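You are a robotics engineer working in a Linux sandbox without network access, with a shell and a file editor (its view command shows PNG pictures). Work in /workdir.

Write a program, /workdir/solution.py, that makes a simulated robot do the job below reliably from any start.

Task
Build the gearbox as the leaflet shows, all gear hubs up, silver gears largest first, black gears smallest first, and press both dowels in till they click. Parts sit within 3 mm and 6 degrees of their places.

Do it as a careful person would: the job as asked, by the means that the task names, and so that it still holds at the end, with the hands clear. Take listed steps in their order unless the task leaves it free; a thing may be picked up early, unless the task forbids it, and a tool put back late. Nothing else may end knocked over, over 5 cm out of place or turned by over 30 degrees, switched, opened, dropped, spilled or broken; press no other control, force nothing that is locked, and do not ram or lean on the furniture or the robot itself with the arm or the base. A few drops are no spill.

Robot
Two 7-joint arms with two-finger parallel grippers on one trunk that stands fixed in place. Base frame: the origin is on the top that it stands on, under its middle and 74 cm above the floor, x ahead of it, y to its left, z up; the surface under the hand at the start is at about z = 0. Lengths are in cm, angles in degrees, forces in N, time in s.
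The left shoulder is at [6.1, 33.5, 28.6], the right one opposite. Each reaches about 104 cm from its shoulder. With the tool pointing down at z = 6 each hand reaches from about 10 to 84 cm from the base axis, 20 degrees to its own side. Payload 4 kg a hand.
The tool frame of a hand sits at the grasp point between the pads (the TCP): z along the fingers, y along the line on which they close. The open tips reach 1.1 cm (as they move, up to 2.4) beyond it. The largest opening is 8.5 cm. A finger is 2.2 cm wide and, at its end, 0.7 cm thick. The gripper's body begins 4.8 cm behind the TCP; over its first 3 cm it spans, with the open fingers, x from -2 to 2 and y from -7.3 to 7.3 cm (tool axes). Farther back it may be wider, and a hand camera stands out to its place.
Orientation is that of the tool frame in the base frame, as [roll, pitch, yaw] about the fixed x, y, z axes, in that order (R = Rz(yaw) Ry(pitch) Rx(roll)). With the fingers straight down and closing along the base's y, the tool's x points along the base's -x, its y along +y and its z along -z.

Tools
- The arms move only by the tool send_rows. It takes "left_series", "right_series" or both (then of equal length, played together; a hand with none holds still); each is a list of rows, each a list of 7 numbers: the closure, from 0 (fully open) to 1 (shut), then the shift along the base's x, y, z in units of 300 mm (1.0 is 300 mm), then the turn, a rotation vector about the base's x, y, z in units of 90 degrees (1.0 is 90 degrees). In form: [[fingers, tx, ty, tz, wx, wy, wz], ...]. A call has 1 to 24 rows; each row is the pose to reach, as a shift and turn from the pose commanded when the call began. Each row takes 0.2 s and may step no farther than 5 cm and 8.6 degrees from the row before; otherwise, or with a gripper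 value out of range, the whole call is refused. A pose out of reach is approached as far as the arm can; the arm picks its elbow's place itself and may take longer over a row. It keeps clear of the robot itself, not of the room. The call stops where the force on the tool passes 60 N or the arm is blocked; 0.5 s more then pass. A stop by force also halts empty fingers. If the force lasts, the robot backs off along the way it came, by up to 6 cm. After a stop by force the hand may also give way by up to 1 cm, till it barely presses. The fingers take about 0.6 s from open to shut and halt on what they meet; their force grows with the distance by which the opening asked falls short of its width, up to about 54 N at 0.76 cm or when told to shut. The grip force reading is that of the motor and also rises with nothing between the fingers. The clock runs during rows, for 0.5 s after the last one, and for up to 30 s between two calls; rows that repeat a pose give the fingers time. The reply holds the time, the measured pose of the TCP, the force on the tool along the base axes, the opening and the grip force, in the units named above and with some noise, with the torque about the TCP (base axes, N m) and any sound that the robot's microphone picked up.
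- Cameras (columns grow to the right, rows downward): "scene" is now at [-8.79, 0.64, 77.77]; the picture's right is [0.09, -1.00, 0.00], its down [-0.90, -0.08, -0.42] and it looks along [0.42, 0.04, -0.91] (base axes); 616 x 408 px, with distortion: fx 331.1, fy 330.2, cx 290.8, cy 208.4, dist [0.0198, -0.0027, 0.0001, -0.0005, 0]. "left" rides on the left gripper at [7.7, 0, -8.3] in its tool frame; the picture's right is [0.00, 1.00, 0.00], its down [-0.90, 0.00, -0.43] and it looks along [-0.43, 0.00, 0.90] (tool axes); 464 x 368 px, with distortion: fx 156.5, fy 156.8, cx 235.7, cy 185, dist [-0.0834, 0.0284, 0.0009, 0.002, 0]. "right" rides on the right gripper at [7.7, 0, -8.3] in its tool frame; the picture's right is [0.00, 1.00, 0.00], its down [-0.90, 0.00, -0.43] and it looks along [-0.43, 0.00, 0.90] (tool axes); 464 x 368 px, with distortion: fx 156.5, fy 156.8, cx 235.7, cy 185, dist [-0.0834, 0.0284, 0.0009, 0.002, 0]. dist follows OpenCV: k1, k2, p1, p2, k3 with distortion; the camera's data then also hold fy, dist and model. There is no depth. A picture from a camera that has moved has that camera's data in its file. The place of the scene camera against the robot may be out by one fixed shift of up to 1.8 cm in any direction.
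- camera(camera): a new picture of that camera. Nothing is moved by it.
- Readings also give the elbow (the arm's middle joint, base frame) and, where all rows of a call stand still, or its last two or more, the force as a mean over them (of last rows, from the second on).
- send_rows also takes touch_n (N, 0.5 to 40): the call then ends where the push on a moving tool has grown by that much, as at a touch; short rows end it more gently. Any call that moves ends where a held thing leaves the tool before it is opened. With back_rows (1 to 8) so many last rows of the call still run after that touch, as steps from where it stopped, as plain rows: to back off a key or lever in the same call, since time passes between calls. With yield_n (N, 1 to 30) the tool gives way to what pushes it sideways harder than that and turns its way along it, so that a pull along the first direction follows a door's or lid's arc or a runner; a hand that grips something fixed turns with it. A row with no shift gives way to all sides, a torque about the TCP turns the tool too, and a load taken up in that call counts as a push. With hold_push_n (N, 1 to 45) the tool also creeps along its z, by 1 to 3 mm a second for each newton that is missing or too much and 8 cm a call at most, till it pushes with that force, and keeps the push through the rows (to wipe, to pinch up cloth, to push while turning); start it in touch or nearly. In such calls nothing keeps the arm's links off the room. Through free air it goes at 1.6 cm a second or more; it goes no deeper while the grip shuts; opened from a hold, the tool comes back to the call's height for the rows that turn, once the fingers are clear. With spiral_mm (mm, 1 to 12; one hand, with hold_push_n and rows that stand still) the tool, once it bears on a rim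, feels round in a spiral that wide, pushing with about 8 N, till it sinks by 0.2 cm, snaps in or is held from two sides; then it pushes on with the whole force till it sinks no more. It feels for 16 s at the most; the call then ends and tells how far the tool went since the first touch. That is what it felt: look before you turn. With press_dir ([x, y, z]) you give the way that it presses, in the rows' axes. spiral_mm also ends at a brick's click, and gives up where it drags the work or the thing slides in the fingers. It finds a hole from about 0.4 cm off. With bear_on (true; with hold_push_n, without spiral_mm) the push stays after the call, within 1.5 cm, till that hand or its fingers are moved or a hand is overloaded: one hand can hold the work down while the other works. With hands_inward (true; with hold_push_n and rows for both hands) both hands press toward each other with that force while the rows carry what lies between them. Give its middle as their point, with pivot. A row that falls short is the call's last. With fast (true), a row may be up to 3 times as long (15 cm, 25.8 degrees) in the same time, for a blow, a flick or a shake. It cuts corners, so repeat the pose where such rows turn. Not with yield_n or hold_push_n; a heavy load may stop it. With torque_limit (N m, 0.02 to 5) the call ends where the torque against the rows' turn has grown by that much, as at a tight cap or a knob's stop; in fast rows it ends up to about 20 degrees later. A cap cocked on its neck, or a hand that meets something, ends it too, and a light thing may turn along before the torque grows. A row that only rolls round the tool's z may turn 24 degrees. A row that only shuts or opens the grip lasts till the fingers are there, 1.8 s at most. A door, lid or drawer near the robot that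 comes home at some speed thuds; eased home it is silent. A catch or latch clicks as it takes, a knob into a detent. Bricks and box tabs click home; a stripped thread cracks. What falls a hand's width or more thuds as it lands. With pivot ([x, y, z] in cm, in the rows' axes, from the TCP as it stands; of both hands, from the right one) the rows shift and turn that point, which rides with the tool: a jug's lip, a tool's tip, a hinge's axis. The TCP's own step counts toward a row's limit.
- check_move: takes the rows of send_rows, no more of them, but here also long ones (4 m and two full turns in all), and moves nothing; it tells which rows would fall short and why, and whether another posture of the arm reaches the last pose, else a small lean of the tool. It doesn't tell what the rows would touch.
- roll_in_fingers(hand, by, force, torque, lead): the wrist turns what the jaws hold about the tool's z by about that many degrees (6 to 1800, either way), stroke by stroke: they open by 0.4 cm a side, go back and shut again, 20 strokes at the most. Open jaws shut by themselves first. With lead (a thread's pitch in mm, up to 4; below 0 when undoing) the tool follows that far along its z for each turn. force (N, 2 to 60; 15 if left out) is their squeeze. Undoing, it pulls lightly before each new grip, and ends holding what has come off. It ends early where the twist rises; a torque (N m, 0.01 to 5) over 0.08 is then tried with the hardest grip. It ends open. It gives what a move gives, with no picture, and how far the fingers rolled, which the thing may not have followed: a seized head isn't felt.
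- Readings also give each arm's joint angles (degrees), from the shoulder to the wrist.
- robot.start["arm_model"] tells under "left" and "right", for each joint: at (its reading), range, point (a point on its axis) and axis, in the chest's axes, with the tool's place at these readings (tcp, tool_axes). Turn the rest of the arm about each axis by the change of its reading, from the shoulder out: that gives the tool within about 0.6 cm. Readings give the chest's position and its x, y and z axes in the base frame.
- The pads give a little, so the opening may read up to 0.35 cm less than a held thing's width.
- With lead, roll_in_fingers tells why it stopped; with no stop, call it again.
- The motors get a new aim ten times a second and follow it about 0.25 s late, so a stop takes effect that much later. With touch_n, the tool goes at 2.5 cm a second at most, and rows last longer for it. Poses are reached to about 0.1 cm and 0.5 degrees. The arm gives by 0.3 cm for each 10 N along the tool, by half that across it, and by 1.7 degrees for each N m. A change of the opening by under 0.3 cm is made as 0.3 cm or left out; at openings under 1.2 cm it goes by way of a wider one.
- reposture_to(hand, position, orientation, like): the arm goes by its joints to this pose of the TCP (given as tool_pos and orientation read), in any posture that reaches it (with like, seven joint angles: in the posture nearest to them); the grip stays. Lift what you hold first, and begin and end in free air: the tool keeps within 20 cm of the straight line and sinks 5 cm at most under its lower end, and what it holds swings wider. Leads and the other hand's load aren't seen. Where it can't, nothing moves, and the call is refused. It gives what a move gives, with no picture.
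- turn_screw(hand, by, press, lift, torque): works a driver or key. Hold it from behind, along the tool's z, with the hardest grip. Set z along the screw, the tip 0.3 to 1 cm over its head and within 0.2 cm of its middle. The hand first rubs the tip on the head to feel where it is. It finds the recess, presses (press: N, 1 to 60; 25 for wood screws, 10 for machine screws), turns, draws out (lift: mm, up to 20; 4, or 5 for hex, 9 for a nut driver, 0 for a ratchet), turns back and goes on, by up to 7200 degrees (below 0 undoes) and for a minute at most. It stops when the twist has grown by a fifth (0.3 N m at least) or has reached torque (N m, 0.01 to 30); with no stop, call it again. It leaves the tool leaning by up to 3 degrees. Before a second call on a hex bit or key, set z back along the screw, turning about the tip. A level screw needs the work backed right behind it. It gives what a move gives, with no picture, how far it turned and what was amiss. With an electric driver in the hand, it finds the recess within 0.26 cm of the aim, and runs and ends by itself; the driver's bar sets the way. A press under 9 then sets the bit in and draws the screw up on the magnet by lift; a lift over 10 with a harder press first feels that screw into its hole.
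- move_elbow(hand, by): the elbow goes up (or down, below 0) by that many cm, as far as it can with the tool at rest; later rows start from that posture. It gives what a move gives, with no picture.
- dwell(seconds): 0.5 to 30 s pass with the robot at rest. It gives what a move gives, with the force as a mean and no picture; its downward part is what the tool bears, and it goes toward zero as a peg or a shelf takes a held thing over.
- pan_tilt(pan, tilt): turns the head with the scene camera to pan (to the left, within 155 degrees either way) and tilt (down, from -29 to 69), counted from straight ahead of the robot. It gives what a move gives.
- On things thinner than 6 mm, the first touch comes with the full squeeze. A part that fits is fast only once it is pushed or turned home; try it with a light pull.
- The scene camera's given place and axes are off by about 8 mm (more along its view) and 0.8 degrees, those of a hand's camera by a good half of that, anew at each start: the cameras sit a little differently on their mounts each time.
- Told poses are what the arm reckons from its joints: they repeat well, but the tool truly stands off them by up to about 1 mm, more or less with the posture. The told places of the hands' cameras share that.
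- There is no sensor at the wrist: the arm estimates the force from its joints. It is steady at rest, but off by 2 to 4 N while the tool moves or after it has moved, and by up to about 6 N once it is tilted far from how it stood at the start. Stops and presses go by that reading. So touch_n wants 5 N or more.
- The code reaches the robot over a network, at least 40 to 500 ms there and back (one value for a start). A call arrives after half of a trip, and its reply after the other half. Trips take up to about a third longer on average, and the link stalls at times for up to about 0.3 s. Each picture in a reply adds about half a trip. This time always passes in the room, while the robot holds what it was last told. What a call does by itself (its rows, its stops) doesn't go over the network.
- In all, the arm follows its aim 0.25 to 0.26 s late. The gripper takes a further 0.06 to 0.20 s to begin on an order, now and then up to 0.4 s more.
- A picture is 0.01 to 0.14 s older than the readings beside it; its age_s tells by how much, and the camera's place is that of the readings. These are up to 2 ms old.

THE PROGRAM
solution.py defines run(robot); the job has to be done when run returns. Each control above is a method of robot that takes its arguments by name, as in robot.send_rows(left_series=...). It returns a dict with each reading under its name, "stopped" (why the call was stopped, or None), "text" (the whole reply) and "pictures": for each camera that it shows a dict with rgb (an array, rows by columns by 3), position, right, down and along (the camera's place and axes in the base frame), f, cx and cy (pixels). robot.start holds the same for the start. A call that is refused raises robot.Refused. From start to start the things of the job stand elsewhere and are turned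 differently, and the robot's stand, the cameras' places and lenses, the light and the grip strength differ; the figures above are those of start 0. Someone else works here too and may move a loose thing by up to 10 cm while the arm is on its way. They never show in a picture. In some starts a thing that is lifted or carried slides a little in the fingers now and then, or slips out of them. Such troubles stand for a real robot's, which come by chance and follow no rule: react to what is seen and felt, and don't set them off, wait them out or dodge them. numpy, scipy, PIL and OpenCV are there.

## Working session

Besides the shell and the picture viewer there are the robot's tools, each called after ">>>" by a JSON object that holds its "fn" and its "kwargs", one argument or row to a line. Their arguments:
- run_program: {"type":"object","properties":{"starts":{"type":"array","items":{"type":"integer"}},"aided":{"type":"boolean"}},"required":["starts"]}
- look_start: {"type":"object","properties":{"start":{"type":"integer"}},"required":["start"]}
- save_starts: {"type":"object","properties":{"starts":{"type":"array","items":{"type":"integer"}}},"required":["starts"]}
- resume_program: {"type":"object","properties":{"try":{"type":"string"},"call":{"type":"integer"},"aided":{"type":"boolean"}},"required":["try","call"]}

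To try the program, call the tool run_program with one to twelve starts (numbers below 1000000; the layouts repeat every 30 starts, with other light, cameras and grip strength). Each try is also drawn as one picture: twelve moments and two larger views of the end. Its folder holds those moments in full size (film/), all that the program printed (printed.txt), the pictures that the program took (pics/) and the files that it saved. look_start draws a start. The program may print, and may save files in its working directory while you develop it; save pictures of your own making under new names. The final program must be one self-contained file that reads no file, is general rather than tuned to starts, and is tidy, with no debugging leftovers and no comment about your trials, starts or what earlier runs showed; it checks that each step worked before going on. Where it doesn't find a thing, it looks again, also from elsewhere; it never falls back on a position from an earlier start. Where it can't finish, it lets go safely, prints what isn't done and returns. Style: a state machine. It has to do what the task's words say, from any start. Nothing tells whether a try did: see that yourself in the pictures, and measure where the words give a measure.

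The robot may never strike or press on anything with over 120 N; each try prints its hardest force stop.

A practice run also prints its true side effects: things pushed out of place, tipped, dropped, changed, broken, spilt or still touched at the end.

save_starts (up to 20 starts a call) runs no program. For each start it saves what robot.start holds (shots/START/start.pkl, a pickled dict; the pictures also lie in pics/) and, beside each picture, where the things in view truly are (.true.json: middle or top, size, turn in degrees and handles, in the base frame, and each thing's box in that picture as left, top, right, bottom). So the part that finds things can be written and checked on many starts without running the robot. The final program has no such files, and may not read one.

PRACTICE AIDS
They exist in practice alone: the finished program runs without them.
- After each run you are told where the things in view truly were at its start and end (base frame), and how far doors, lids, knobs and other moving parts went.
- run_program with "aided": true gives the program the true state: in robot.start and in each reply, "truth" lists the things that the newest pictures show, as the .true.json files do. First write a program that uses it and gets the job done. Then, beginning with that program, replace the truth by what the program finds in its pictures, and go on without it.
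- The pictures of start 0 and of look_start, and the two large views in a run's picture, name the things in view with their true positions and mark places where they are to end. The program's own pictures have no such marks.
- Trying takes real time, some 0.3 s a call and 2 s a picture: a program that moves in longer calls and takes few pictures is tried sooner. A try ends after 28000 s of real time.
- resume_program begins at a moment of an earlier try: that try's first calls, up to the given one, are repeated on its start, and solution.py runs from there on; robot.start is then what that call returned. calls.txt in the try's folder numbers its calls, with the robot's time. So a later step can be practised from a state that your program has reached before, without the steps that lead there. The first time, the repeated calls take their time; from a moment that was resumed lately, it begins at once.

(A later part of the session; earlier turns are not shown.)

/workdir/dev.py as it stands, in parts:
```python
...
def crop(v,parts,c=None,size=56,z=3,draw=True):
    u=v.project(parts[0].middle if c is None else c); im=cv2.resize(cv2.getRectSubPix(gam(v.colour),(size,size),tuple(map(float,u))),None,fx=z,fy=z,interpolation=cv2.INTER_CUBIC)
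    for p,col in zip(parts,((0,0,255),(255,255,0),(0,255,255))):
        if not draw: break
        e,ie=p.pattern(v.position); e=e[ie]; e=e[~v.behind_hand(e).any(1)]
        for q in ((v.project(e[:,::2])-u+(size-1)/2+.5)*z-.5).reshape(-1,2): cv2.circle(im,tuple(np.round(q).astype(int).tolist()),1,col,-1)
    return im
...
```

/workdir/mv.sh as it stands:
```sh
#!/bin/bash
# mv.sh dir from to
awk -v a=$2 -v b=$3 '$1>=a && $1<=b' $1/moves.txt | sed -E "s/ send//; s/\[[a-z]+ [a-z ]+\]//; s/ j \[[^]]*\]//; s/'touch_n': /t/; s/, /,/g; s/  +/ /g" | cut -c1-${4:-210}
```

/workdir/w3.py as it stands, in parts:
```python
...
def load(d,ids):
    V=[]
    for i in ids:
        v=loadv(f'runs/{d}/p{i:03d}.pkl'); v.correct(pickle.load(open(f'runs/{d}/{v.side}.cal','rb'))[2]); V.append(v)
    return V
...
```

View /workdir/runs/044_start218/film.png

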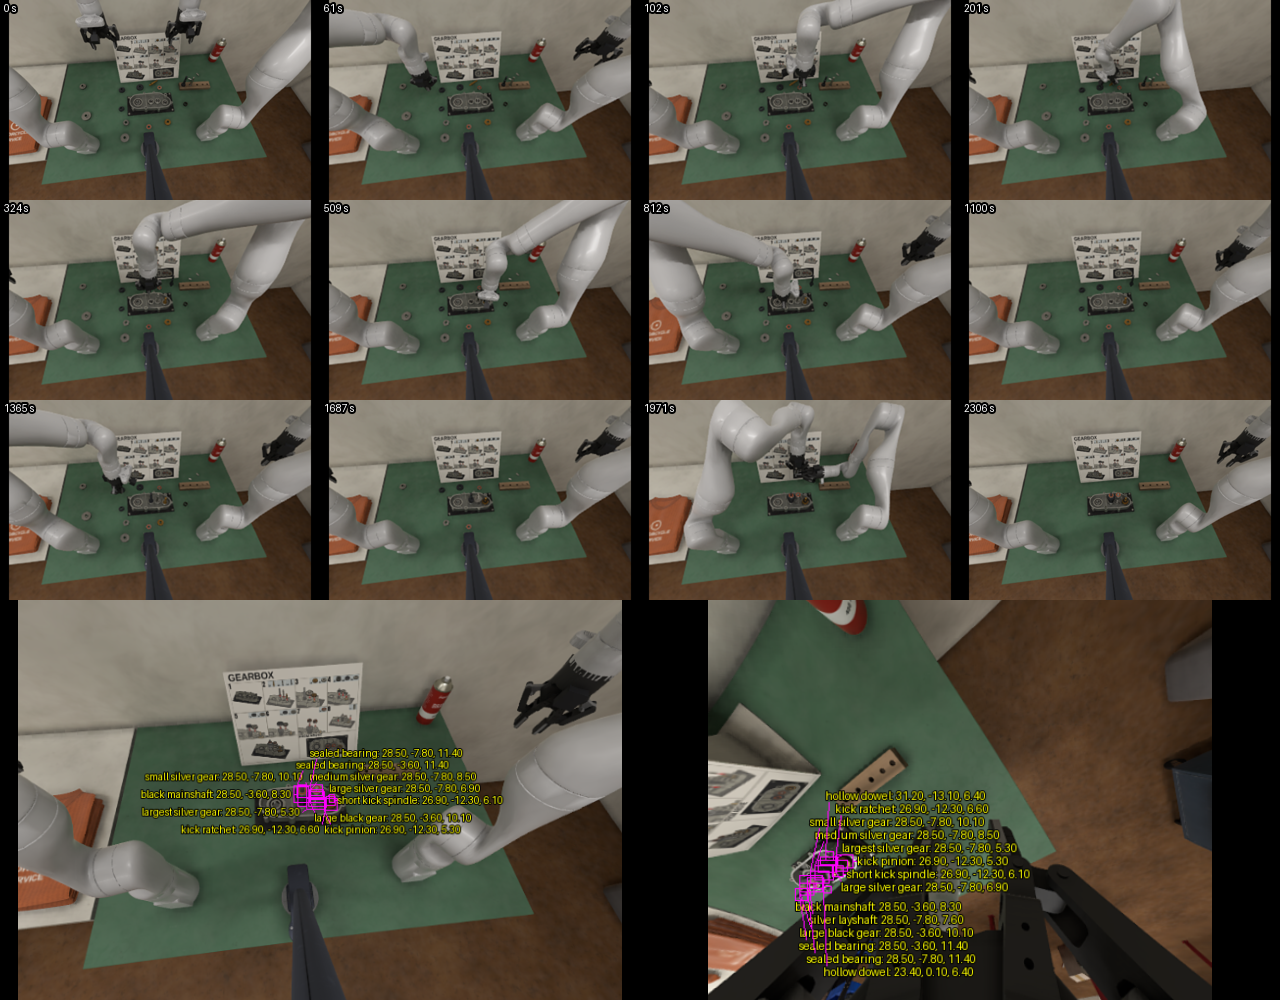

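```bash
cd /workdir && ls runs/044_start218 | head; ls runs/044_start218/pics | wc -l; head -5 runs/044_start218/calls.txt; ./mv.sh runs/039_start192 160 200 330
```

```text
calls.txt
film
film.png
pics
printed.txt
solution.py
478
1 1.0 s send_rows
2 8.5 s reposture_to
3 9.5 s send_rows
4 17.0 s reposture_to
5 18.8 s send_rows
160 408.4 pick.take_hold l [39.7,1.18,4.31] [-180,0,-112] F [-0.2,0.2,0.5] gap 1.49 
161 411.4 hand_over r [30.0,-57.99,32.02] [-180,0,-35] F [0.0,-0.9,-1.0] gap 3.19 
162 417.2 hand_over.travel l [37.27,10.11,13.62] [-180,34,19] F [0.0,-1.3,-2.9] gap 1.44 foot 9.24 
163 422.7 hand_over.travel l [42.07,10.08,14.48] [-169,90,101] F [1.2,-0.5,-3.4] gap 1.44 foot 9.74 
164 PIC 56 hand_over.has_slid
165 424.5 hand_over.travel r move [29.99,-57.99,32.02] [-180,0,-35] F [0.0,-1.0,-1.2] gap 3.19 ['right hand out of reach,approached as far as the arm can: row 1']
166 430.2 hand_over.travel r [42.46,-20.35,20.34] [180,0,-11] F [-1.2,-1.2,0.4] gap 3.19 
167 434.3 hand_over.travel r [42.03,8.09,31.13] [-180,0,0] F [0.1,-1.2,-0.6] gap 3.19 
168 435.5 hand_over l [42.03,10.01,14.53] [-169,90,101] F [2.5,0.0,-3.4] gap 1.49 foot 9.79 
169 436.9 hand_over r [42.05,8.05,23.6] [-180,0,0] F [-0.1,-0.5,0.3] gap 3.19 
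170 439.0 hand_over r {t8} [42.04,8.28,21.89] [-179,0,0] F [-0.9,0.1,1.0] gap 3.19 ['stopped in row 2 (right hand)']
171 440.7 hand_over r [41.98,8.18,31.04] [-180,0,0] F [-1.1,-0.2,-0.4] gap 3.19 
172 446.6 hand_over.park.travel r [35.56,-41.98,20.26] [-179,0,-24] F [0.3,1.8,0.1] gap 3.19 
173 450.7 hand_over.park.travel r [30.05,-57.87,31.93] [-180,0,-35] F [-1.8,-1.4,-0.6] gap 3.19 
174 456.9 set_aside.travel l [47.79,41.79,12.34] [180,0,20] F [-2.0,-0.4,-1.5] gap 1.49 foot 10.28 
175 459.1 set_aside.travel l [48.55,44.19,4.87] [-180,-1,15] F [-1.5,1.0,-1.6] gap 1.49 foot 2.86 
176 460.8 set_aside.travel l [48.47,44.09,5.01] [-180,-1,15] F [-0.9,0.8,-1.4] gap 1.49 foot 3.00 
177 462.8 set_aside l {t8} [48.48,44.11,3.12] [-180,-1,15] F [-1.0,0.8,-0.8] gap 1.49 foot 1.10 ['stopped in row 1 (left hand)']
178 464.5 set_aside l [48.47,44.11,3.16] [-180,-1,15] F [-1.1,1.0,-0.4] gap 2.76 
179 465.7 set_aside l [48.46,44.09,6.38] [-180,-1,15] F [-1.6,0.1,0.2] gap 2.76 
180 467.2 pick l [48.45,44.1,6.34] [-180,-1,15] F [-1.6,0.2,0.2] gap 2.76 
181 469.7 pick.travel l [48.47,44.11,6.24] [-180,0,15] F [-1.1,0.7,1.1] gap 2.76 
182 PIC 57 pick
182 NOTE confirm silver layshaft [48. 43.98 0.88] -> (array([0.22,0.02,0. ]),array([-0.98,-0.21,-0.06]))
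183 471.8 pick l [48.74,44.07,5.76] [-180,0,12] F [0.2,0.6,-0.6] gap 2.76 
184 474.2 pick l {t8} [48.71,44.09,2.71] [-180,0,12] F [0.6,0.3,0.8] gap 2.76 
185 476.0 pick.take_hold l [48.72,44.09,2.73] [-180,0,12] F [0.6,0.3,0.8] gap 1.49 
186 478.5 hand_over r [30.05,-57.87,31.93] [-180,0,-35] F [-1.7,-1.3,-0.7] gap 3.19 
187 484.5 hand_over.travel l [43.22,7.57,13.13] [-179,72,82] F [0.7,1.1,-3.7] gap 1.49 foot 8.18 
188 487.2 hand_over.travel l [41.98,1.72,14.44] [-6,87,-96] F [0.7,-0.7,-5.1] gap 1.49 foot 9.81 
189 PIC 58 hand_over.has_slid
190 488.9 hand_over.travel r move [30.05,-57.87,31.93] [-180,0,-35] F [-1.8,-1.4,-0.5] gap 3.19 ['right hand out of reach,approached as far as the arm can: row 1']
191 495.3 hand_over.travel r [44.24,-10.08,20.25] [-180,0,-4] F [-0.2,-0.5,-0.3] gap 3.19 
192 498.9 hand_over.travel r [41.97,0.21,31.16] [-180,0,0] F [0.0,-0.3,-0.6] gap 3.19 
193 500.5 hand_over.travel r [41.9,-0.02,31.16] [-180,0,0] F [0.2,1.1,-0.8] gap 3.19 
194 501.7 hand_over l [41.96,1.74,14.4] [-4,87,-94] F [1.5,0.5,-2.9] gap 1.49 foot 9.77 
195 503.2 hand_over r [41.89,-0.08,23.65] [-180,0,0] F [-0.7,-1.1,0.2] gap 3.19 
196 505.3 hand_over r {t8} [42.0,0.15,21.88] [-180,0,0] F [-1.0,-0.1,1.5] gap 3.19 ['stopped in row 2 (right hand)']
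197 506.9 hand_over r [41.99,0.02,31.19] [-180,0,0] F [-1.0,1.0,0.2] gap 3.19 
198 512.6 hand_over.park.travel r [34.03,-52.39,20.35] [-179,0,-30] F [-0.1,-0.5,0.5] gap 3.19 
199 515.5 hand_over.park.travel r [29.98,-57.92,32.01] [-179,0,-34] F [-0.8,0.1,-0.3] gap 3.19 
200 521.6 set_aside.travel l [48.31,41.5,12.81] [180,4,20] F [-0.6,-0.2,-0.8] gap 1.49 foot 11.03 
```

```bash
cd /workdir && cat > solution.py <<'E'
import numpy as np
from PIL import Image
def run(robot):
    c=1-3.2/8.53
    for i in range(11):
        r=robot.send_rows(right_series=[[c,0,0,-0.3/30,0,0,0]]*4)
        print(r['right_tool_pos'],r['right_orientation'],r['right_ft_force'],r['right_moment'],'L',r['left_tool_pos'],r['left_ft_force'],r['stopped'])
        if r['stopped'] or np.linalg.norm(r['right_ft_force'])>20: break
    print(r['right_joint angles'],r['right_elbow'],r['left_joint angles'],r['left_elbow'])
    robot.pan_tilt(pan=5,tilt=42)
    robot.camera(camera='scene'); robot.camera(camera='right')
E
```

```text
(no output)
```

>>> {"fn": "resume_program", "kwargs": {
  "try": "039_start192",
  "call": 169,
  "aided": true
}}

```text
start 192: the program ran to its end; ended at 456 s after 14 calls; force stops 0; side effects: gb lay is still touched; picture: runs/045_start192/film.png
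truly, at the start (base frame, cm): black mainshaft middle [40.1, -16.2, 6.7], turned -83.0 degrees; silver layshaft middle [40.7, -21.2, 6.0], turned -83.0 degrees; short kick spindle middle [10.3, -18.6, 3.8], turned -136.0 degrees; largest silver gear middle [27.9, 30.8, 0.8], turned 161.0 degrees; large silver gear middle [42.3, 9.4, 0.8], turned -9.0 degrees; medium silver gear middle [11.4, 17.7, 0.8], turned -20.0 degrees; small silver gear middle [42.8, 16.3, 0.8], turned 128.0 degrees; small black gear middle [39.7, 0.7, 0.8], turned -38.0 degrees; medium black gear middle [39.6, 49.5, 0.8], turned -96.0 degrees; large black gear middle [52.3, 34.6, 0.8], turned 132.0 degrees; kick pinion middle [17.1, 1.5, 0.8], turned -148.0 degrees; kick ratchet middle [28.3, -15.4, 0.5], turned -119.0 degrees; sealed bearing middle [28.8, -23.9, 0.5], turned -124.0 degrees; sealed bearing middle [20.4, -38.9, 0.5], turned -179.0 degrees; hollow dowel middle [15.1, -28.5, 0.6], turned 79.0 degrees; hollow dowel middle [19.8, -30.8, 0.6], turned 103.0 degrees
truly, at the end (base frame, cm): black mainshaft middle [40.1, -16.2, 6.7], turned -83.0 degrees; silver layshaft middle [41.9, 8.4, 14.8], turned 130.0 degrees; short kick spindle middle [26.9, -2.3, 6.1], turned -166.0 degrees; largest silver gear middle [27.9, 30.8, 0.8], turned 161.0 degrees; large silver gear middle [42.3, 9.4, 0.8], turned -9.0 degrees; medium silver gear middle [11.4, 17.7, 0.8], turned -20.0 degrees; small silver gear middle [42.8, 16.3, 0.8], turned 128.0 degrees; small black gear middle [39.8, 0.7, 0.8], turned -38.0 degrees; medium black gear middle [39.6, 49.5, 0.8], turned -96.0 degrees; large black gear middle [52.3, 34.6, 0.8], turned 132.0 degrees; kick pinion middle [17.1, 1.5, 0.8],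 turned -148.0 degrees; kick ratchet middle [28.3, -15.4, 0.5], turned -119.0 degrees; sealed bearing middle [28.8, -23.9, 0.5], turned -124.0 degrees; sealed bearing middle [20.4, -38.9, 0.5], turned -179.0 degrees; hollow dowel middle [15.1, -28.5, 0.6], turned 79.0 degrees; hollow dowel middle [19.8, -30.8, 0.6], turned 103.0 degrees
[42.01, 8.09, 30.82] [-179.9, -0.1, 0.0] [-0.2, -0.3, 0.8] [0.13, -0.12, -0.05] L [42.04, 10.02, 14.5] [2.4, 0.0, -3.4] None
[42.04, 8.1, 30.58] [-179.9, -0.1, 0.0] [-0.6, -0.7, 0.8] [0.16, -0.18, -0.04] L [42.04, 10.02, 14.5] [2.5, 0.1, -3.4] None
[42.04, 8.1, 30.23] [-179.9, -0.1, 0.0] [-0.9, 0.3, 1.3] [0.04, -0.22, -0.07] L [42.04, 10.02, 14.5] [2.4, 0.1, -3.4] None
[42.01, 8.11, 29.93] [-179.9, -0.1, 0.0] [-2.0, -0.3, 1.6] [0.16, -0.4, -0.12] L [42.04, 10.02, 14.5] [2.4, 0.0, -3.4] None
[42.04, 8.08, 29.64] [-179.9, -0.1, 0.0] [-1.1, -1.0, 1.9] [0.26, -0.31, -0.16] L [42.04, 10.02, 14.5] [2.4, 0.1, -3.4] None
[42.04, 8.11, 29.36] [-179.9, -0.1, 0.0] [-0.6, -0.2, 1.4] [0.17, -0.2, -0.16] L [42.04, 10.02, 14.5] [2.4, 0.1, -3.4] None
[42.04, 8.12, 29.03] [-179.9, -0.1, 0.0] [0.6, -0.5, 1.3] [0.2, 0.02, -0.11] L [42.04, 10.02, 14.5] [2.3, 0.0, -3.3] None
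[42.04, 8.11, 28.72] [-179.9, -0.1, 0.0] [-0.1, 0.7, 1.8] [0.05, -0.12, -0.09] L [42.04, 10.02, 14.5] [2.3, 0.1, -3.3] None
[42.05, 8.11, 28.41] [-179.9, -0.1, 0.0] [0.7, -1.0, 0.6] [0.27, -0.05, -0.09] L [42.04, 10.02, 14.5] [2.4, 0.0, -3.4] None
[42.03, 8.11, 28.14] [-179.9, -0.1, 0.0] [-0.7, 0.1, 1.4] [0.17, -0.21, -0.06] L [42.04, 10.02, 14.5] [2.3, 0.0, -3.3] None
[42.03, 8.11, 27.82] [-179.9, -0.1, 0.0] [0.4, -0.8, 0.8] [0.31, 0.01, -0.02] L [42.04, 10.02, 14.5] [2.3, 0.1, -3.3] None
[58.0, 34.3, 18.1, 65.2, -10.1, 81.9, -41.5] [19.09, -13.1, 63.31] [-16.3, 65.5, -4.8, 117.2, -76.0, 84.6, 1.3] [42.59, 44.19, 46.1]
```

```bash
cd /workdir && cat > solution.py <<'E'
import numpy as np
from PIL import Image
def run(robot):
    c=1-3.2/8.53
    r=robot.send_rows(right_series=[[c,0,0,-4/30,0,0,0],[c,0,0,-8/30,0,0,0],[c,0,0,-8/30,0,0,0]])
    for i in range(9):
        r=robot.send_rows(right_series=[[c,0,0,-0.3/30,0,0,0]]*4)
        print(r['right_tool_pos'],r['right_orientation'],r['right_ft_force'],r['right_moment'],'L',r['left_tool_pos'],r['left_ft_force'],r['stopped'])
        if r['stopped'] or np.linalg.norm(r['right_ft_force'])>20: break
    robot.pan_tilt(pan=5,tilt=42)
    robot.camera(camera='scene'); robot.camera(camera='right')
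E
```

```text
(no output)
```

>>> {"fn": "resume_program", "kwargs": {
  "try": "039_start192",
  "call": 169,
  "aided": true
}}

```text
start 192: the program ran to its end; ended at 454 s after 13 calls; force stops 0; side effects: gb lay is still touched; picture: runs/046_start192/film.png
truly, at the start (base frame, cm): black mainshaft middle [40.1, -16.2, 6.7], turned -83.0 degrees; silver layshaft middle [40.7, -21.2, 6.0], turned -83.0 degrees; short kick spindle middle [10.3, -18.6, 3.8], turned -136.0 degrees; largest silver gear middle [27.9, 30.8, 0.8], turned 161.0 degrees; large silver gear middle [42.3, 9.4, 0.8], turned -9.0 degrees; medium silver gear middle [11.4, 17.7, 0.8], turned -20.0 degrees; small silver gear middle [42.8, 16.3, 0.8], turned 128.0 degrees; small black gear middle [39.7, 0.7, 0.8], turned -38.0 degrees; medium black gear middle [39.6, 49.5, 0.8], turned -96.0 degrees; large black gear middle [52.3, 34.6, 0.8], turned 132.0 degrees; kick pinion middle [17.1, 1.5, 0.8], turned -148.0 degrees; kick ratchet middle [28.3, -15.4, 0.5], turned -119.0 degrees; sealed bearing middle [28.8, -23.9, 0.5], turned -124.0 degrees; sealed bearing middle [20.4, -38.9, 0.5], turned -179.0 degrees; hollow dowel middle [15.1, -28.5, 0.6], turned 79.0 degrees; hollow dowel middle [19.8, -30.8, 0.6], turned 103.0 degrees
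truly, at the end (base frame, cm): black mainshaft middle [40.1, -16.2, 6.7], turned -83.0 degrees; silver layshaft middle [41.8, 8.3, 14.3], turned 130.0 degrees; short kick spindle middle [26.9, -2.3, 6.1], turned -166.0 degrees; largest silver gear middle [27.9, 30.8, 0.8], turned 161.0 degrees; large silver gear middle [42.3, 9.4, 0.8], turned -9.0 degrees; medium silver gear middle [11.4, 17.7, 0.8], turned -20.0 degrees; small silver gear middle [42.8, 16.3, 0.8], turned 128.0 degrees; small black gear middle [39.8, 0.7, 0.8], turned -38.0 degrees; medium black gear middle [39.6, 49.5, 0.8], turned -96.0 degrees; large black gear middle [52.3, 34.6, 0.8], turned 132.0 degrees; kick pinion middle [17.1, 1.5, 0.8], turned -148.0 degrees; kick ratchet middle [28.3, -15.4, 0.5], turned -119.0 degrees; sealed bearing middle [28.8, -23.9, 0.5], turned -124.0 degrees; sealed bearing middle [20.4, -38.9, 0.5], turned -179.0 degrees; hollow dowel middle [15.1, -28.5, 0.6], turned 79.0 degrees; hollow dowel middle [19.8, -30.8, 0.6], turned 103.0 degrees
[42.06, 8.1, 22.83] [-179.9, -0.1, 0.0] [-0.2, 0.9, 1.0] [-0.07, -0.09, 0.04] L [42.04, 10.02, 14.5] [2.5, 0.0, -3.4] None
[41.97, 8.07, 22.48] [-179.9, -0.1, 0.0] [0.9, 0.3, 1.2] [0.07, 0.03, 0.05] L [42.04, 10.02, 14.5] [2.3, 0.1, -3.4] None
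[41.98, 8.08, 22.21] [-179.9, -0.1, 0.0] [-1.1, -0.3, 1.9] [0.15, -0.25, 0.05] L [42.04, 10.02, 14.5] [2.4, 0.0, -3.4] None
[42.03, 8.06, 22.05] [-179.8, -0.1, 0.0] [-1.1, -0.3, 4.1] [0.16, -0.24, 0.05] L [42.03, 10.03, 14.47] [2.0, -0.1, -7.1] None
[42.04, 8.14, 21.96] [-179.6, -0.2, 0.0] [-0.4, -1.2, 6.9] [0.32, -0.07, 0.07] L [42.03, 10.03, 14.43] [2.3, 0.2, -10.0] None
[42.04, 8.31, 21.85] [-179.3, -0.2, 0.1] [-2.0, -0.2, 8.8] [0.37, -0.29, 0.04] L [42.03, 9.97, 14.38] [2.8, -0.5, -12.1] None
[42.02, 8.35, 21.75] [-179.1, -0.3, 0.1] [-1.0, 1.5, 11.5] [0.38, -0.19, 0.04] L [42.03, 9.93, 14.34] [3.2, -2.0, -15.2] None
[42.0, 8.48, 21.62] [-178.9, -0.4, 0.2] [-0.9, 2.4, 12.3] [0.46, -0.23, 0.04] L [41.99, 9.89, 14.29] [1.5, -3.4, -16.8] None
[42.02, 8.55, 21.34] [-178.8, -0.4, 0.2] [-0.5, 3.5, 13.7] [0.4, -0.05, 0.02] L [42.01, 9.87, 14.06] [2.1, -5.1, -16.2] None
```

```bash
cd /workdir && ls runs/046_start192/pics | tail; python -c "
from PIL import Image
import glob
fs=sorted(glob.glob('runs/046_start192/pics/*.png'))[-2:]
a=[Image.open(f) for f in fs]; print(fs,[x.size for x in a])
s=a[0].crop((200,100,400,300)).resize((800,800),Image.LANCZOS); r=a[1].crop((130,100,340,310)).resize((800,800),Image.LANCZOS)
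o=Image.new('RGB',(1600,800)); o.paste(s,(0,0)); o.paste(r,(800,0)); o.save('v/a.png')"
```

```text
219_scene.json
219_scene.png
220_right.json
220_right.png
['runs/046_start192/pics/219_scene.png', 'runs/046_start192/pics/220_right.png'] [(616, 408), (464, 368)]
```

View /workdir/v/a.png

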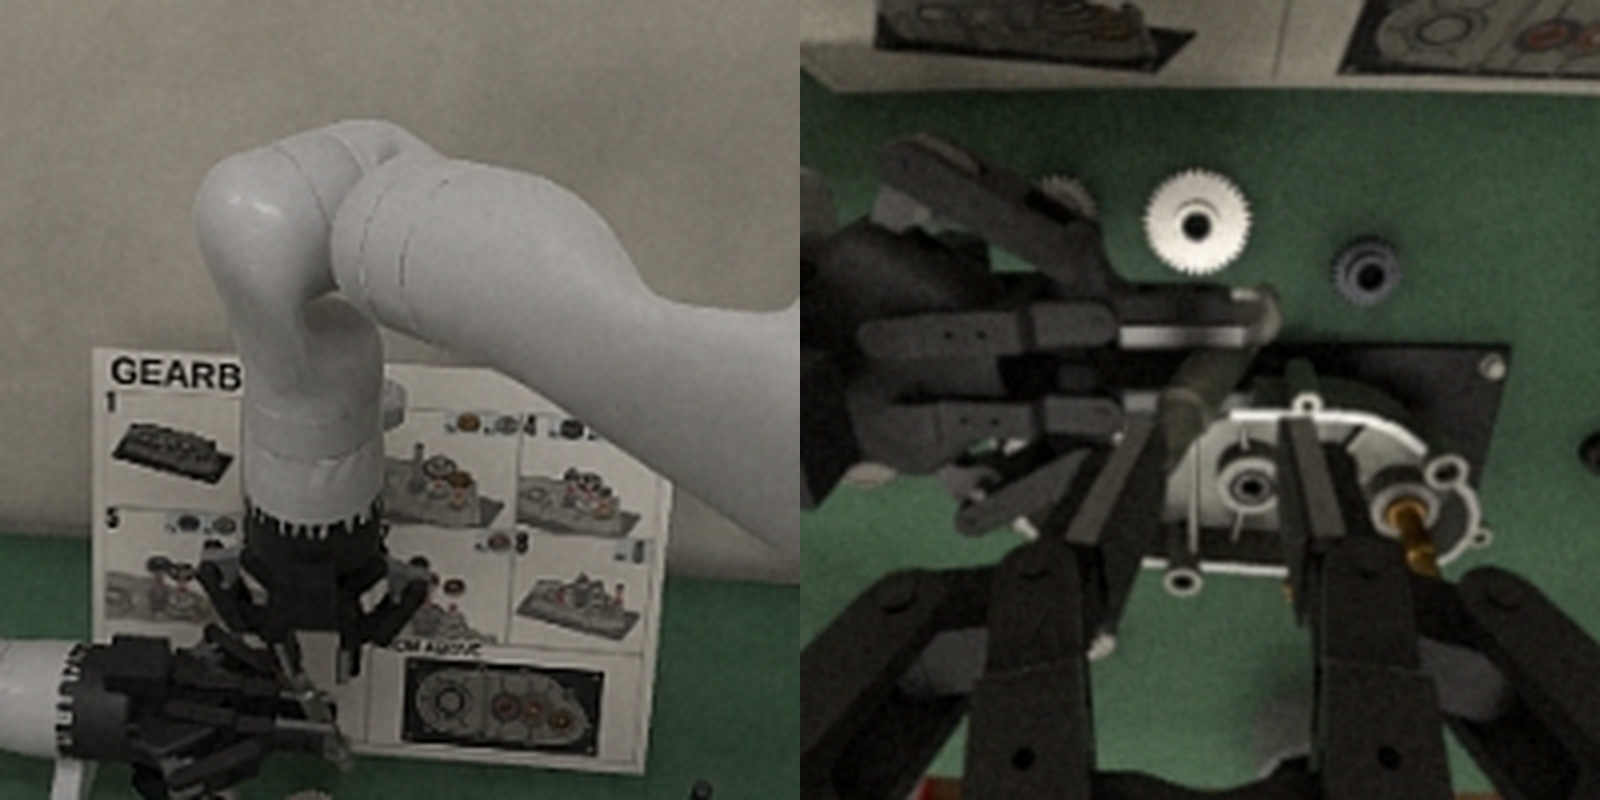

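```bash
cd /workdir && cat w3.py u10.py; python - <<'E'
import pickle,numpy as np
for n in (55,56,57,58,59,60,61,62,63,64):
    p=pickle.load(open('runs/039_start192/p%03d.pkl'%n,'rb'))
    for t in p['truth']:
        if 'layshaft' in str(t.get('name')): print(n,p['tag'],t)
E
```

```text
from tp import *
CASES=[('035_start170','black mainshaft',(38.1,-21.1),range(66,87)),('022_start60','silver layshaft',(26.8,55.4),range(51,75)),('035_start178','silver layshaft',(49.1,-8),range(37,61)),
('030_start148','short kick spindle',(21,-32.4),range(35,56)),('028_start98','short kick spindle',(44.5,-6.9),range(1,31)),('025_start78','short kick spindle',(16.7,-3),range(1,26))]
def load(d,ids):
    V=[]
    for i in ids:
        v=loadv(f'runs/{d}/p{i:03d}.pkl'); v.correct(pickle.load(open(f'runs/{d}/{v.side}.cal','rb'))[2]); V.append(v)
    return V
if __name__=='__main__':
  ims=[]
  for d,name,c,ids in CASES:
    V=load(d,ids); m=np.array([*c,1.]); V=sorted([v for v in V if v.beside_hand(m)],key=lambda v:np.linalg.norm(v.position-m))[:2]
    for v in V:
        u=tuple(map(float,v.project(m))); cr=lambda im:cv2.resize(cv2.getRectSubPix(im,(100,100),u),None,fx=2,fy=2,interpolation=cv2.INTER_CUBIC)
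        g=lambda a:cv2.cvtColor((np.clip(a,0,1)*255).astype(np.uint8),cv2.COLOR_GRAY2BGR)
        tone=np.log((v.colour+.01)/(MAT+.01)); ch=np.linalg.norm(tone[...,1:2]-tone[...,::2],axis=-1)/.36
        ims+=[cr(gam(v.colour)),cr(g(v.oddness/1.2)),cr(g(ch/1.2))]
  sheet(ims,6)
from tp import *
d=sys.argv[1]; name=sys.argv[2]; ids=list(map(int,sys.argv[3:])); ims=[]
for i in ids:
    v=loadv(f'{d}/p{i:03d}.pkl'); v.correct(pickle.load(open(f'{d}/{v.side}.cal','rb'))[2])
    print(i,v.tag,v.pose[0],[{k:t[k] for k in('centre','tilt') if k in t} for t in v.truth if t['name']==name])
    ims.append(cv2.resize(gam(v.colour),None,fx=1.3,fy=1.3))
sheet(ims,2)
55 pick {'name': 'silver layshaft', 'centre': [39.7, 1.6, 2.3], 'size': [2.1, 2.1, 10.5], 'yaw': -21.0, 'tilt': 90, 'foot_top_z': [0.9, 3.8]}
56 hand_over.has_slid {'name': 'silver layshaft', 'centre': [41.9, 8.1, 14.8], 'size': [2.1, 2.1, 10.5], 'yaw': 124.0, 'tilt': 1, 'foot_top_z': [9.5, 20.1]}
57 pick {'name': 'silver layshaft', 'centre': [48.2, 44.0, 0.9], 'size': [2.1, 2.1, 10.5], 'yaw': 107.0, 'tilt': 93, 'foot_top_z': [-0.7, 2.6]}
58 hand_over.has_slid {'name': 'silver layshaft', 'centre': [41.8, -0.1, 14.9], 'size': [2.1, 2.1, 10.5], 'yaw': 116.0, 'tilt': 0, 'foot_top_z': [9.7, 20.2]}
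59 pick {'name': 'silver layshaft', 'centre': [48.1, 44.0, 0.9], 'size': [2.1, 2.1, 10.5], 'yaw': 108.0, 'tilt': 93, 'foot_top_z': [-0.8, 2.6]}
60 hand_over.has_slid {'name': 'silver layshaft', 'centre': [41.8, -8.0, 14.9], 'size': [2.1, 2.1, 10.5], 'yaw': 124.0, 'tilt': 0, 'foot_top_z': [9.6, 20.1]}
61 pick {'name': 'silver layshaft', 'centre': [48.1, 44.0, 0.9], 'size': [2.1, 2.1, 10.5], 'yaw': 109.0, 'tilt': 93, 'foot_top_z': [-0.8, 2.6]}
62 hand_over.has_slid {'name': 'silver layshaft', 'centre': [41.9, 15.9, 14.9], 'size': [2.1, 2.1, 10.5], 'yaw': 122.0, 'tilt': 1, 'foot_top_z': [9.6, 20.2]}
63 pick {'name': 'silver layshaft', 'centre': [48.1, 44.1, 0.9], 'size': [2.1, 2.1, 10.5], 'yaw': 107.0, 'tilt': 93, 'foot_top_z': [-0.8, 2.6]}
64 hand_over.has_slid {'name': 'silver layshaft', 'centre': [27.8, -24.0, 14.9], 'size': [2.1, 2.1, 10.5], 'yaw': 95.0, 'tilt': 1, 'foot_top_z': [9.6, 20.2]}
```

```bash
cd /workdir && grep -n "hand_over" runs/039_start192/moves.txt | cut -c1-200 | sed -n 24,75p | awk '{$2="";print}' | cut -c1-170; sed -n 160,175p runs/039_start192/calls.txt
```

```text
203:196  hand_over [silver layshaft] r send {'touch_n': 8} [42.0, 0.15, 21.88] [-180, 0, 0] F [-1.0, -0.1, 1.5] gap 3.19 j [56, 29, 20, 86, -11, 66, -33] ['stopped in row
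204:197  hand_over [silver layshaft] r send [41.99, 0.02, 31.19] [-180, 0, 0] F [-1.0, 1.0, 0.2] gap 3.19 j [55, 25, 21, 75, -9, 82, -35]
205:198  hand_over.park.travel [silver layshaft] r send [34.03, -52.39, 20.35] [-179, 0, -30] F [-0.1, -0.5, 0.5] gap 3.19 j [-1, 13, 42, 116, -12, 55, 19]
206:199  hand_over.park.travel [silver layshaft] r send [29.98, -57.92, 32.01] [-179, 0, -34] F [-0.8, 0.1, -0.3] gap 3.19 j [-7, 6, 45, 100, -5, 76, 18]
220:212  hand_over [silver layshaft] r send [29.99, -57.92, 32.0] [-179, 0, -34] F [-0.9, 0.1, -0.4] gap 3.19 j [-7, 6, 45, 100, -5, 76, 18]
221:213  hand_over.travel [silver layshaft] l send [42.61, 4.39, 13.02] [-180, 66, 79] F [0.4, 1.2, -3.7] gap 1.44 foot 8.10 j [0, 51, -2, 112, -72, 69, -19]
222:214  hand_over.travel [silver layshaft] l send [41.99, -6.31, 14.35] [-5, 87, -95] F [0.7, 0.0, -3.1] gap 1.44 foot 9.72 j [0, 71, -17, 115, -97, 78, 7]
223:215  60 hand_over.has_slid
224:216  hand_over.travel [silver layshaft] r move [29.99, -57.92, 32.0] [-179, 0, -34] F [-0.9, 0.3, -0.4] gap 3.19 j [-7, 6, 45, 100, -5, 76, 18] ['right hand out of re
225:217  hand_over.travel [silver layshaft] r send [42.04, -8.06, 20.29] [-180, 0, 0] F [1.7, -5.8, -0.3] gap 3.29 j [46, 23, 16, 98, -7, 59, -27]
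226:218  hand_over.travel [silver layshaft] r send [41.91, -7.96, 31.12] [-179, 0, 1] F [-0.7, -0.6, 0.2] gap 3.19 j [48, 18, 19, 85, -6, 78, -28]
227:219  hand_over [silver layshaft] l send [41.99, -6.31, 14.38] [-5, 87, -95] F [0.7, 0.1, -3.5] gap 1.44 foot 9.75 j [0, 71, -17, 115, -97, 78, 7]
228:220  hand_over [silver layshaft] r send [41.9, -7.94, 23.55] [-179, 0, 1] F [-0.6, -0.2, 0.3] gap 3.19 j [47, 21, 18, 95, -7, 65, -27]
229:221  hand_over [silver layshaft] r send {'touch_n': 8} [42.01, -7.83, 21.76] [-179, -1, 1] F [-0.3, -1.1, 0.9] gap 3.19 j [46, 22, 17, 97, -8, 61, -26] ['stopped in r
230:222  hand_over [silver layshaft] r send [41.96, -7.87, 31.06] [-179, -1, 1] F [-0.9, -0.1, -0.3] gap 3.19 j [47, 17, 17, 86, -6, 77, -28]
231:223  hand_over.park.travel [silver layshaft] r send [29.97, -57.85, 20.26] [-179, -1, -34] F [-0.1, 1.0, 0.8] gap 3.19 j [-13, 14, 41, 115, -13, 55, 27]
232:224  hand_over.park.travel [silver layshaft] r send [30.01, -57.82, 31.89] [-179, -1, -34] F [0.5, -1.2, -0.1] gap 3.19 j [-10, 5, 42, 100, -5, 76, 18]
233:225  hand_over.park.travel [silver layshaft] r send [30.04, -58.03, 32.01] [-179, -1, -34] F [-0.9, -0.8, -0.6] gap 3.19 j [-10, 6, 42, 100, -5, 76, 19]
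247:238  hand_over [silver layshaft] r send [30.04, -58.03, 32.02] [-179, -1, -34] F [-0.9, -0.8, -0.7] gap 3.19 j [-10, 6, 42, 100, -5, 76, 19]
248:239  hand_over.travel [silver layshaft] l send [40.76, 20.04, 11.02] [-178, 82, 87] F [0.4, 0.8, -5.0] gap 1.44 foot 6.13 j [-24, 64, 2, 110, -60, 86, -4]
249:240  hand_over.travel [silver layshaft] l send [42.07, 17.75, 14.37] [-9, 87, -99] F [0.3, 0.1, -3.8] gap 1.44 foot 9.73 j [-26, 68, -3, 112, -65, 90, -2]
250:241  62 hand_over.has_slid
251:242  hand_over.travel [silver layshaft] r move [30.04, -58.03, 32.02] [-179, -1, -34] F [-0.8, -0.9, -0.5] gap 3.19 j [-10, 6, 42, 100, -5, 76, 19] ['right hand out o
252:243  hand_over.travel [silver layshaft] r send [43.64, -24.76, 20.29] [-179, 0, -14] F [0.4, -2.0, -0.3] gap 3.19 j [28, 17, 21, 108, -8, 56, -17]
253:244  hand_over.travel [silver layshaft] r send [42.01, 16.0, 31.06] [-179, -1, 1] F [-0.1, 0.6, 0.1] gap 3.19 j [58, 43, 12, 42, -9, 94, -49]
254:245  hand_over [silver layshaft] l send [42.03, 17.74, 14.37] [-9, 87, -99] F [2.0, -0.3, -3.1] gap 1.49 foot 9.73 j [-26, 68, -3, 112, -65, 90, -2]
255:246  hand_over [silver layshaft] r send [42.05, 15.97, 23.61] [-179, -1, 1] F [-0.3, -0.4, 0.9] gap 3.19 j [58, 44, 12, 55, -9, 81, -48]
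256:247  hand_over [silver layshaft] r send {'touch_n': 8} [42.08, 16.1, 21.89] [-178, -1, 1] F [-0.5, 0.0, 0.1] gap 3.19 j [58, 44, 12, 58, -9, 77, -47] ['stopped in row
257:248  hand_over [silver layshaft] r send [42.03, 16.03, 31.05] [-178, -1, 1] F [-1.2, 1.1, 0.9] gap 3.19 j [58, 42, 12, 43, -8, 93, -49]
258:249  hand_over.park.travel [silver layshaft] r send [39.78, -36.16, 20.29] [-178, -1, -20] F [-1.5, 1.3, 0.7] gap 3.19 j [13, 11, 24, 116, -8, 53, -4]
259:250  hand_over.park.travel [silver layshaft] r send [30.06, -57.96, 32.01] [-178, -1, -34] F [-0.6, 0.2, -0.1] gap 3.19 j [-12, 5, 40, 100, -6, 76, 19]
273:263  hand_over [silver layshaft] r send [30.07, -57.95, 32.01] [-178, -1, -34] F [-0.8, 0.4, -0.2] gap 3.19 j [-12, 5, 40, 100, -6, 76, 19]
274:264  hand_over.travel [silver layshaft] l send [39.81, 3.71, 16.27] [-180, 39, 46] F [0.4, -0.8, -3.1] gap 1.49 foot 12.12 j [21, 39, 5, 93, -39, 74, -42]
275:265  hand_over.travel [silver layshaft] l send [28.88, -22.52, 14.43] [-12, 87, -132] F [1.7, -1.3, -4.9] gap 1.49 foot 9.79 j [22, 73, -22, 94, -85, 72, -16]
276:266  64 hand_over.has_slid
277:267  hand_over.travel [silver layshaft] r move [30.07, -57.95, 32.01] [-178, -1, -34] F [-0.5, -0.1, 0.4] gap 3.19 j [-12, 5, 40, 100, -6, 76, 19] ['right hand out of
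278:268  hand_over.travel [silver layshaft] r send [27.92, -23.95, 31.15] [-178, -1, -29] F [-1.2, 0.2, -1.5] gap 3.19 j [32, -11, 8, 115, 1, 74, -54]
279:269  hand_over [silver layshaft] l send [28.89, -22.51, 14.42] [-12, 87, -132] F [1.5, -0.6, -4.3] gap 1.49 foot 9.78 j [22, 73, -22, 94, -85, 72, -16]
280:270  hand_over [silver layshaft] r send [27.98, -24.03, 23.68] [-178, -1, -29] F [-1.2, 0.1, 0.4] gap 3.19 j [31, -6, 9, 126, 1, 58, -52]
281:271  hand_over [silver layshaft] r send {'touch_n': 8} [27.98, -23.99, 21.18] [-178, -1, -29] F [-0.5, -0.4, 1.4] gap 3.19 j [31, -4, 9, 130, 0, 52, -52]
282:272  hand_over.take_hold [silver layshaft] r send [27.96, -24.04, 21.18] [-179, -1, -29] F [-0.9, -1.5, 2.7] gap 1.2 j [31, -4, 8, 130, 1, 52, -52]
283:273  hand_over [silver layshaft] l send [28.9, -22.47, 14.45] [-11, 87, -131] F [2.0, -2.0, -3.0] gap 3.55 j [22, 73, -22, 94, -85, 72, -16]
284:274  hand_over [silver layshaft] l send [32.2, -16.83, 14.04] [-11, 87, -131] F [1.7, -2.0, -3.5] gap 3.55 j [16, 72, -19, 95, -79, 77, -17]
285:275  hand_over.park.travel [silver layshaft] l send [38.84, 30.39, 33.4] [180, 16, 47] F [0.6, -0.8, 0.0] gap 3.55 j [-5, 11, 1, 92, -11, 89, -40]
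286:276  hand_over.park.travel [silver layshaft] l send [30.03, 57.96, 32.07] [180, 0, 36] F [0.0, 1.2, 0.1] gap 3.55 j [-29, 5, 20, 99, -2, 76, 13]
1005:963  hand_over [hollow dowel] r send [30.04, -57.91, 31.99] [180, 0, -35] F [-0.8, 0.2, -1.0] gap 3.17 j [-5, 6, 46, 100, -4, 76, 17]
1006:964  hand_over.travel [hollow dowel] l send [35.49, -22.04, 13.79] [-84, 90, 171] F [2.3, -1.2, -3.6] gap 1.2 foot 13.74 j [29, 68, -7, 101, -105, 80, -9]
1007:965  227 hand_over.has_slid
1008:966  hand_over.travel [hollow dowel] r move [30.04, -57.91, 31.99] [180, 0, -35] F [-1.0, 0.4, -1.1] gap 3.17 j [-5, 6, 46, 100, -4, 76, 17] ['right hand out of reac
1009:967  hand_over.travel [hollow dowel] r send [34.94, -23.82, 27.64] [-180, 0, -15] F [-1.2, -0.6, -0.4] gap 3.17 j [32, 2, 15, 111, 0, 68, -32]
1010:968  hand_over [hollow dowel] l send [35.48, -22.05, 13.87] [-84, 90, 171] F [1.9, -0.6, -3.3] gap 1.2 foot 13.82 j [29, 68, -7, 101, -105, 80, -9]
1011:969  hand_over [hollow dowel] r send [34.99, -23.88, 20.24] [-180, 0, -15] F [-0.4, -0.3, 1.8] gap 3.17 j [30, 7, 15, 120, -2, 53, -29]
160 406.5 s send_rows
161 408.4 s send_rows
162 411.4 s send_rows
163 417.2 s send_rows
164 422.7 s send_rows
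165 423.0 s camera
166 424.5 s move_elbow
167 430.2 s send_rows
168 434.3 s send_rows
169 435.5 s send_rows
170 436.9 s send_rows
171 439.0 s send_rows
172 440.7 s send_rows
173 446.6 s send_rows
174 450.7 s send_rows
175 456.9 s send_rows
```

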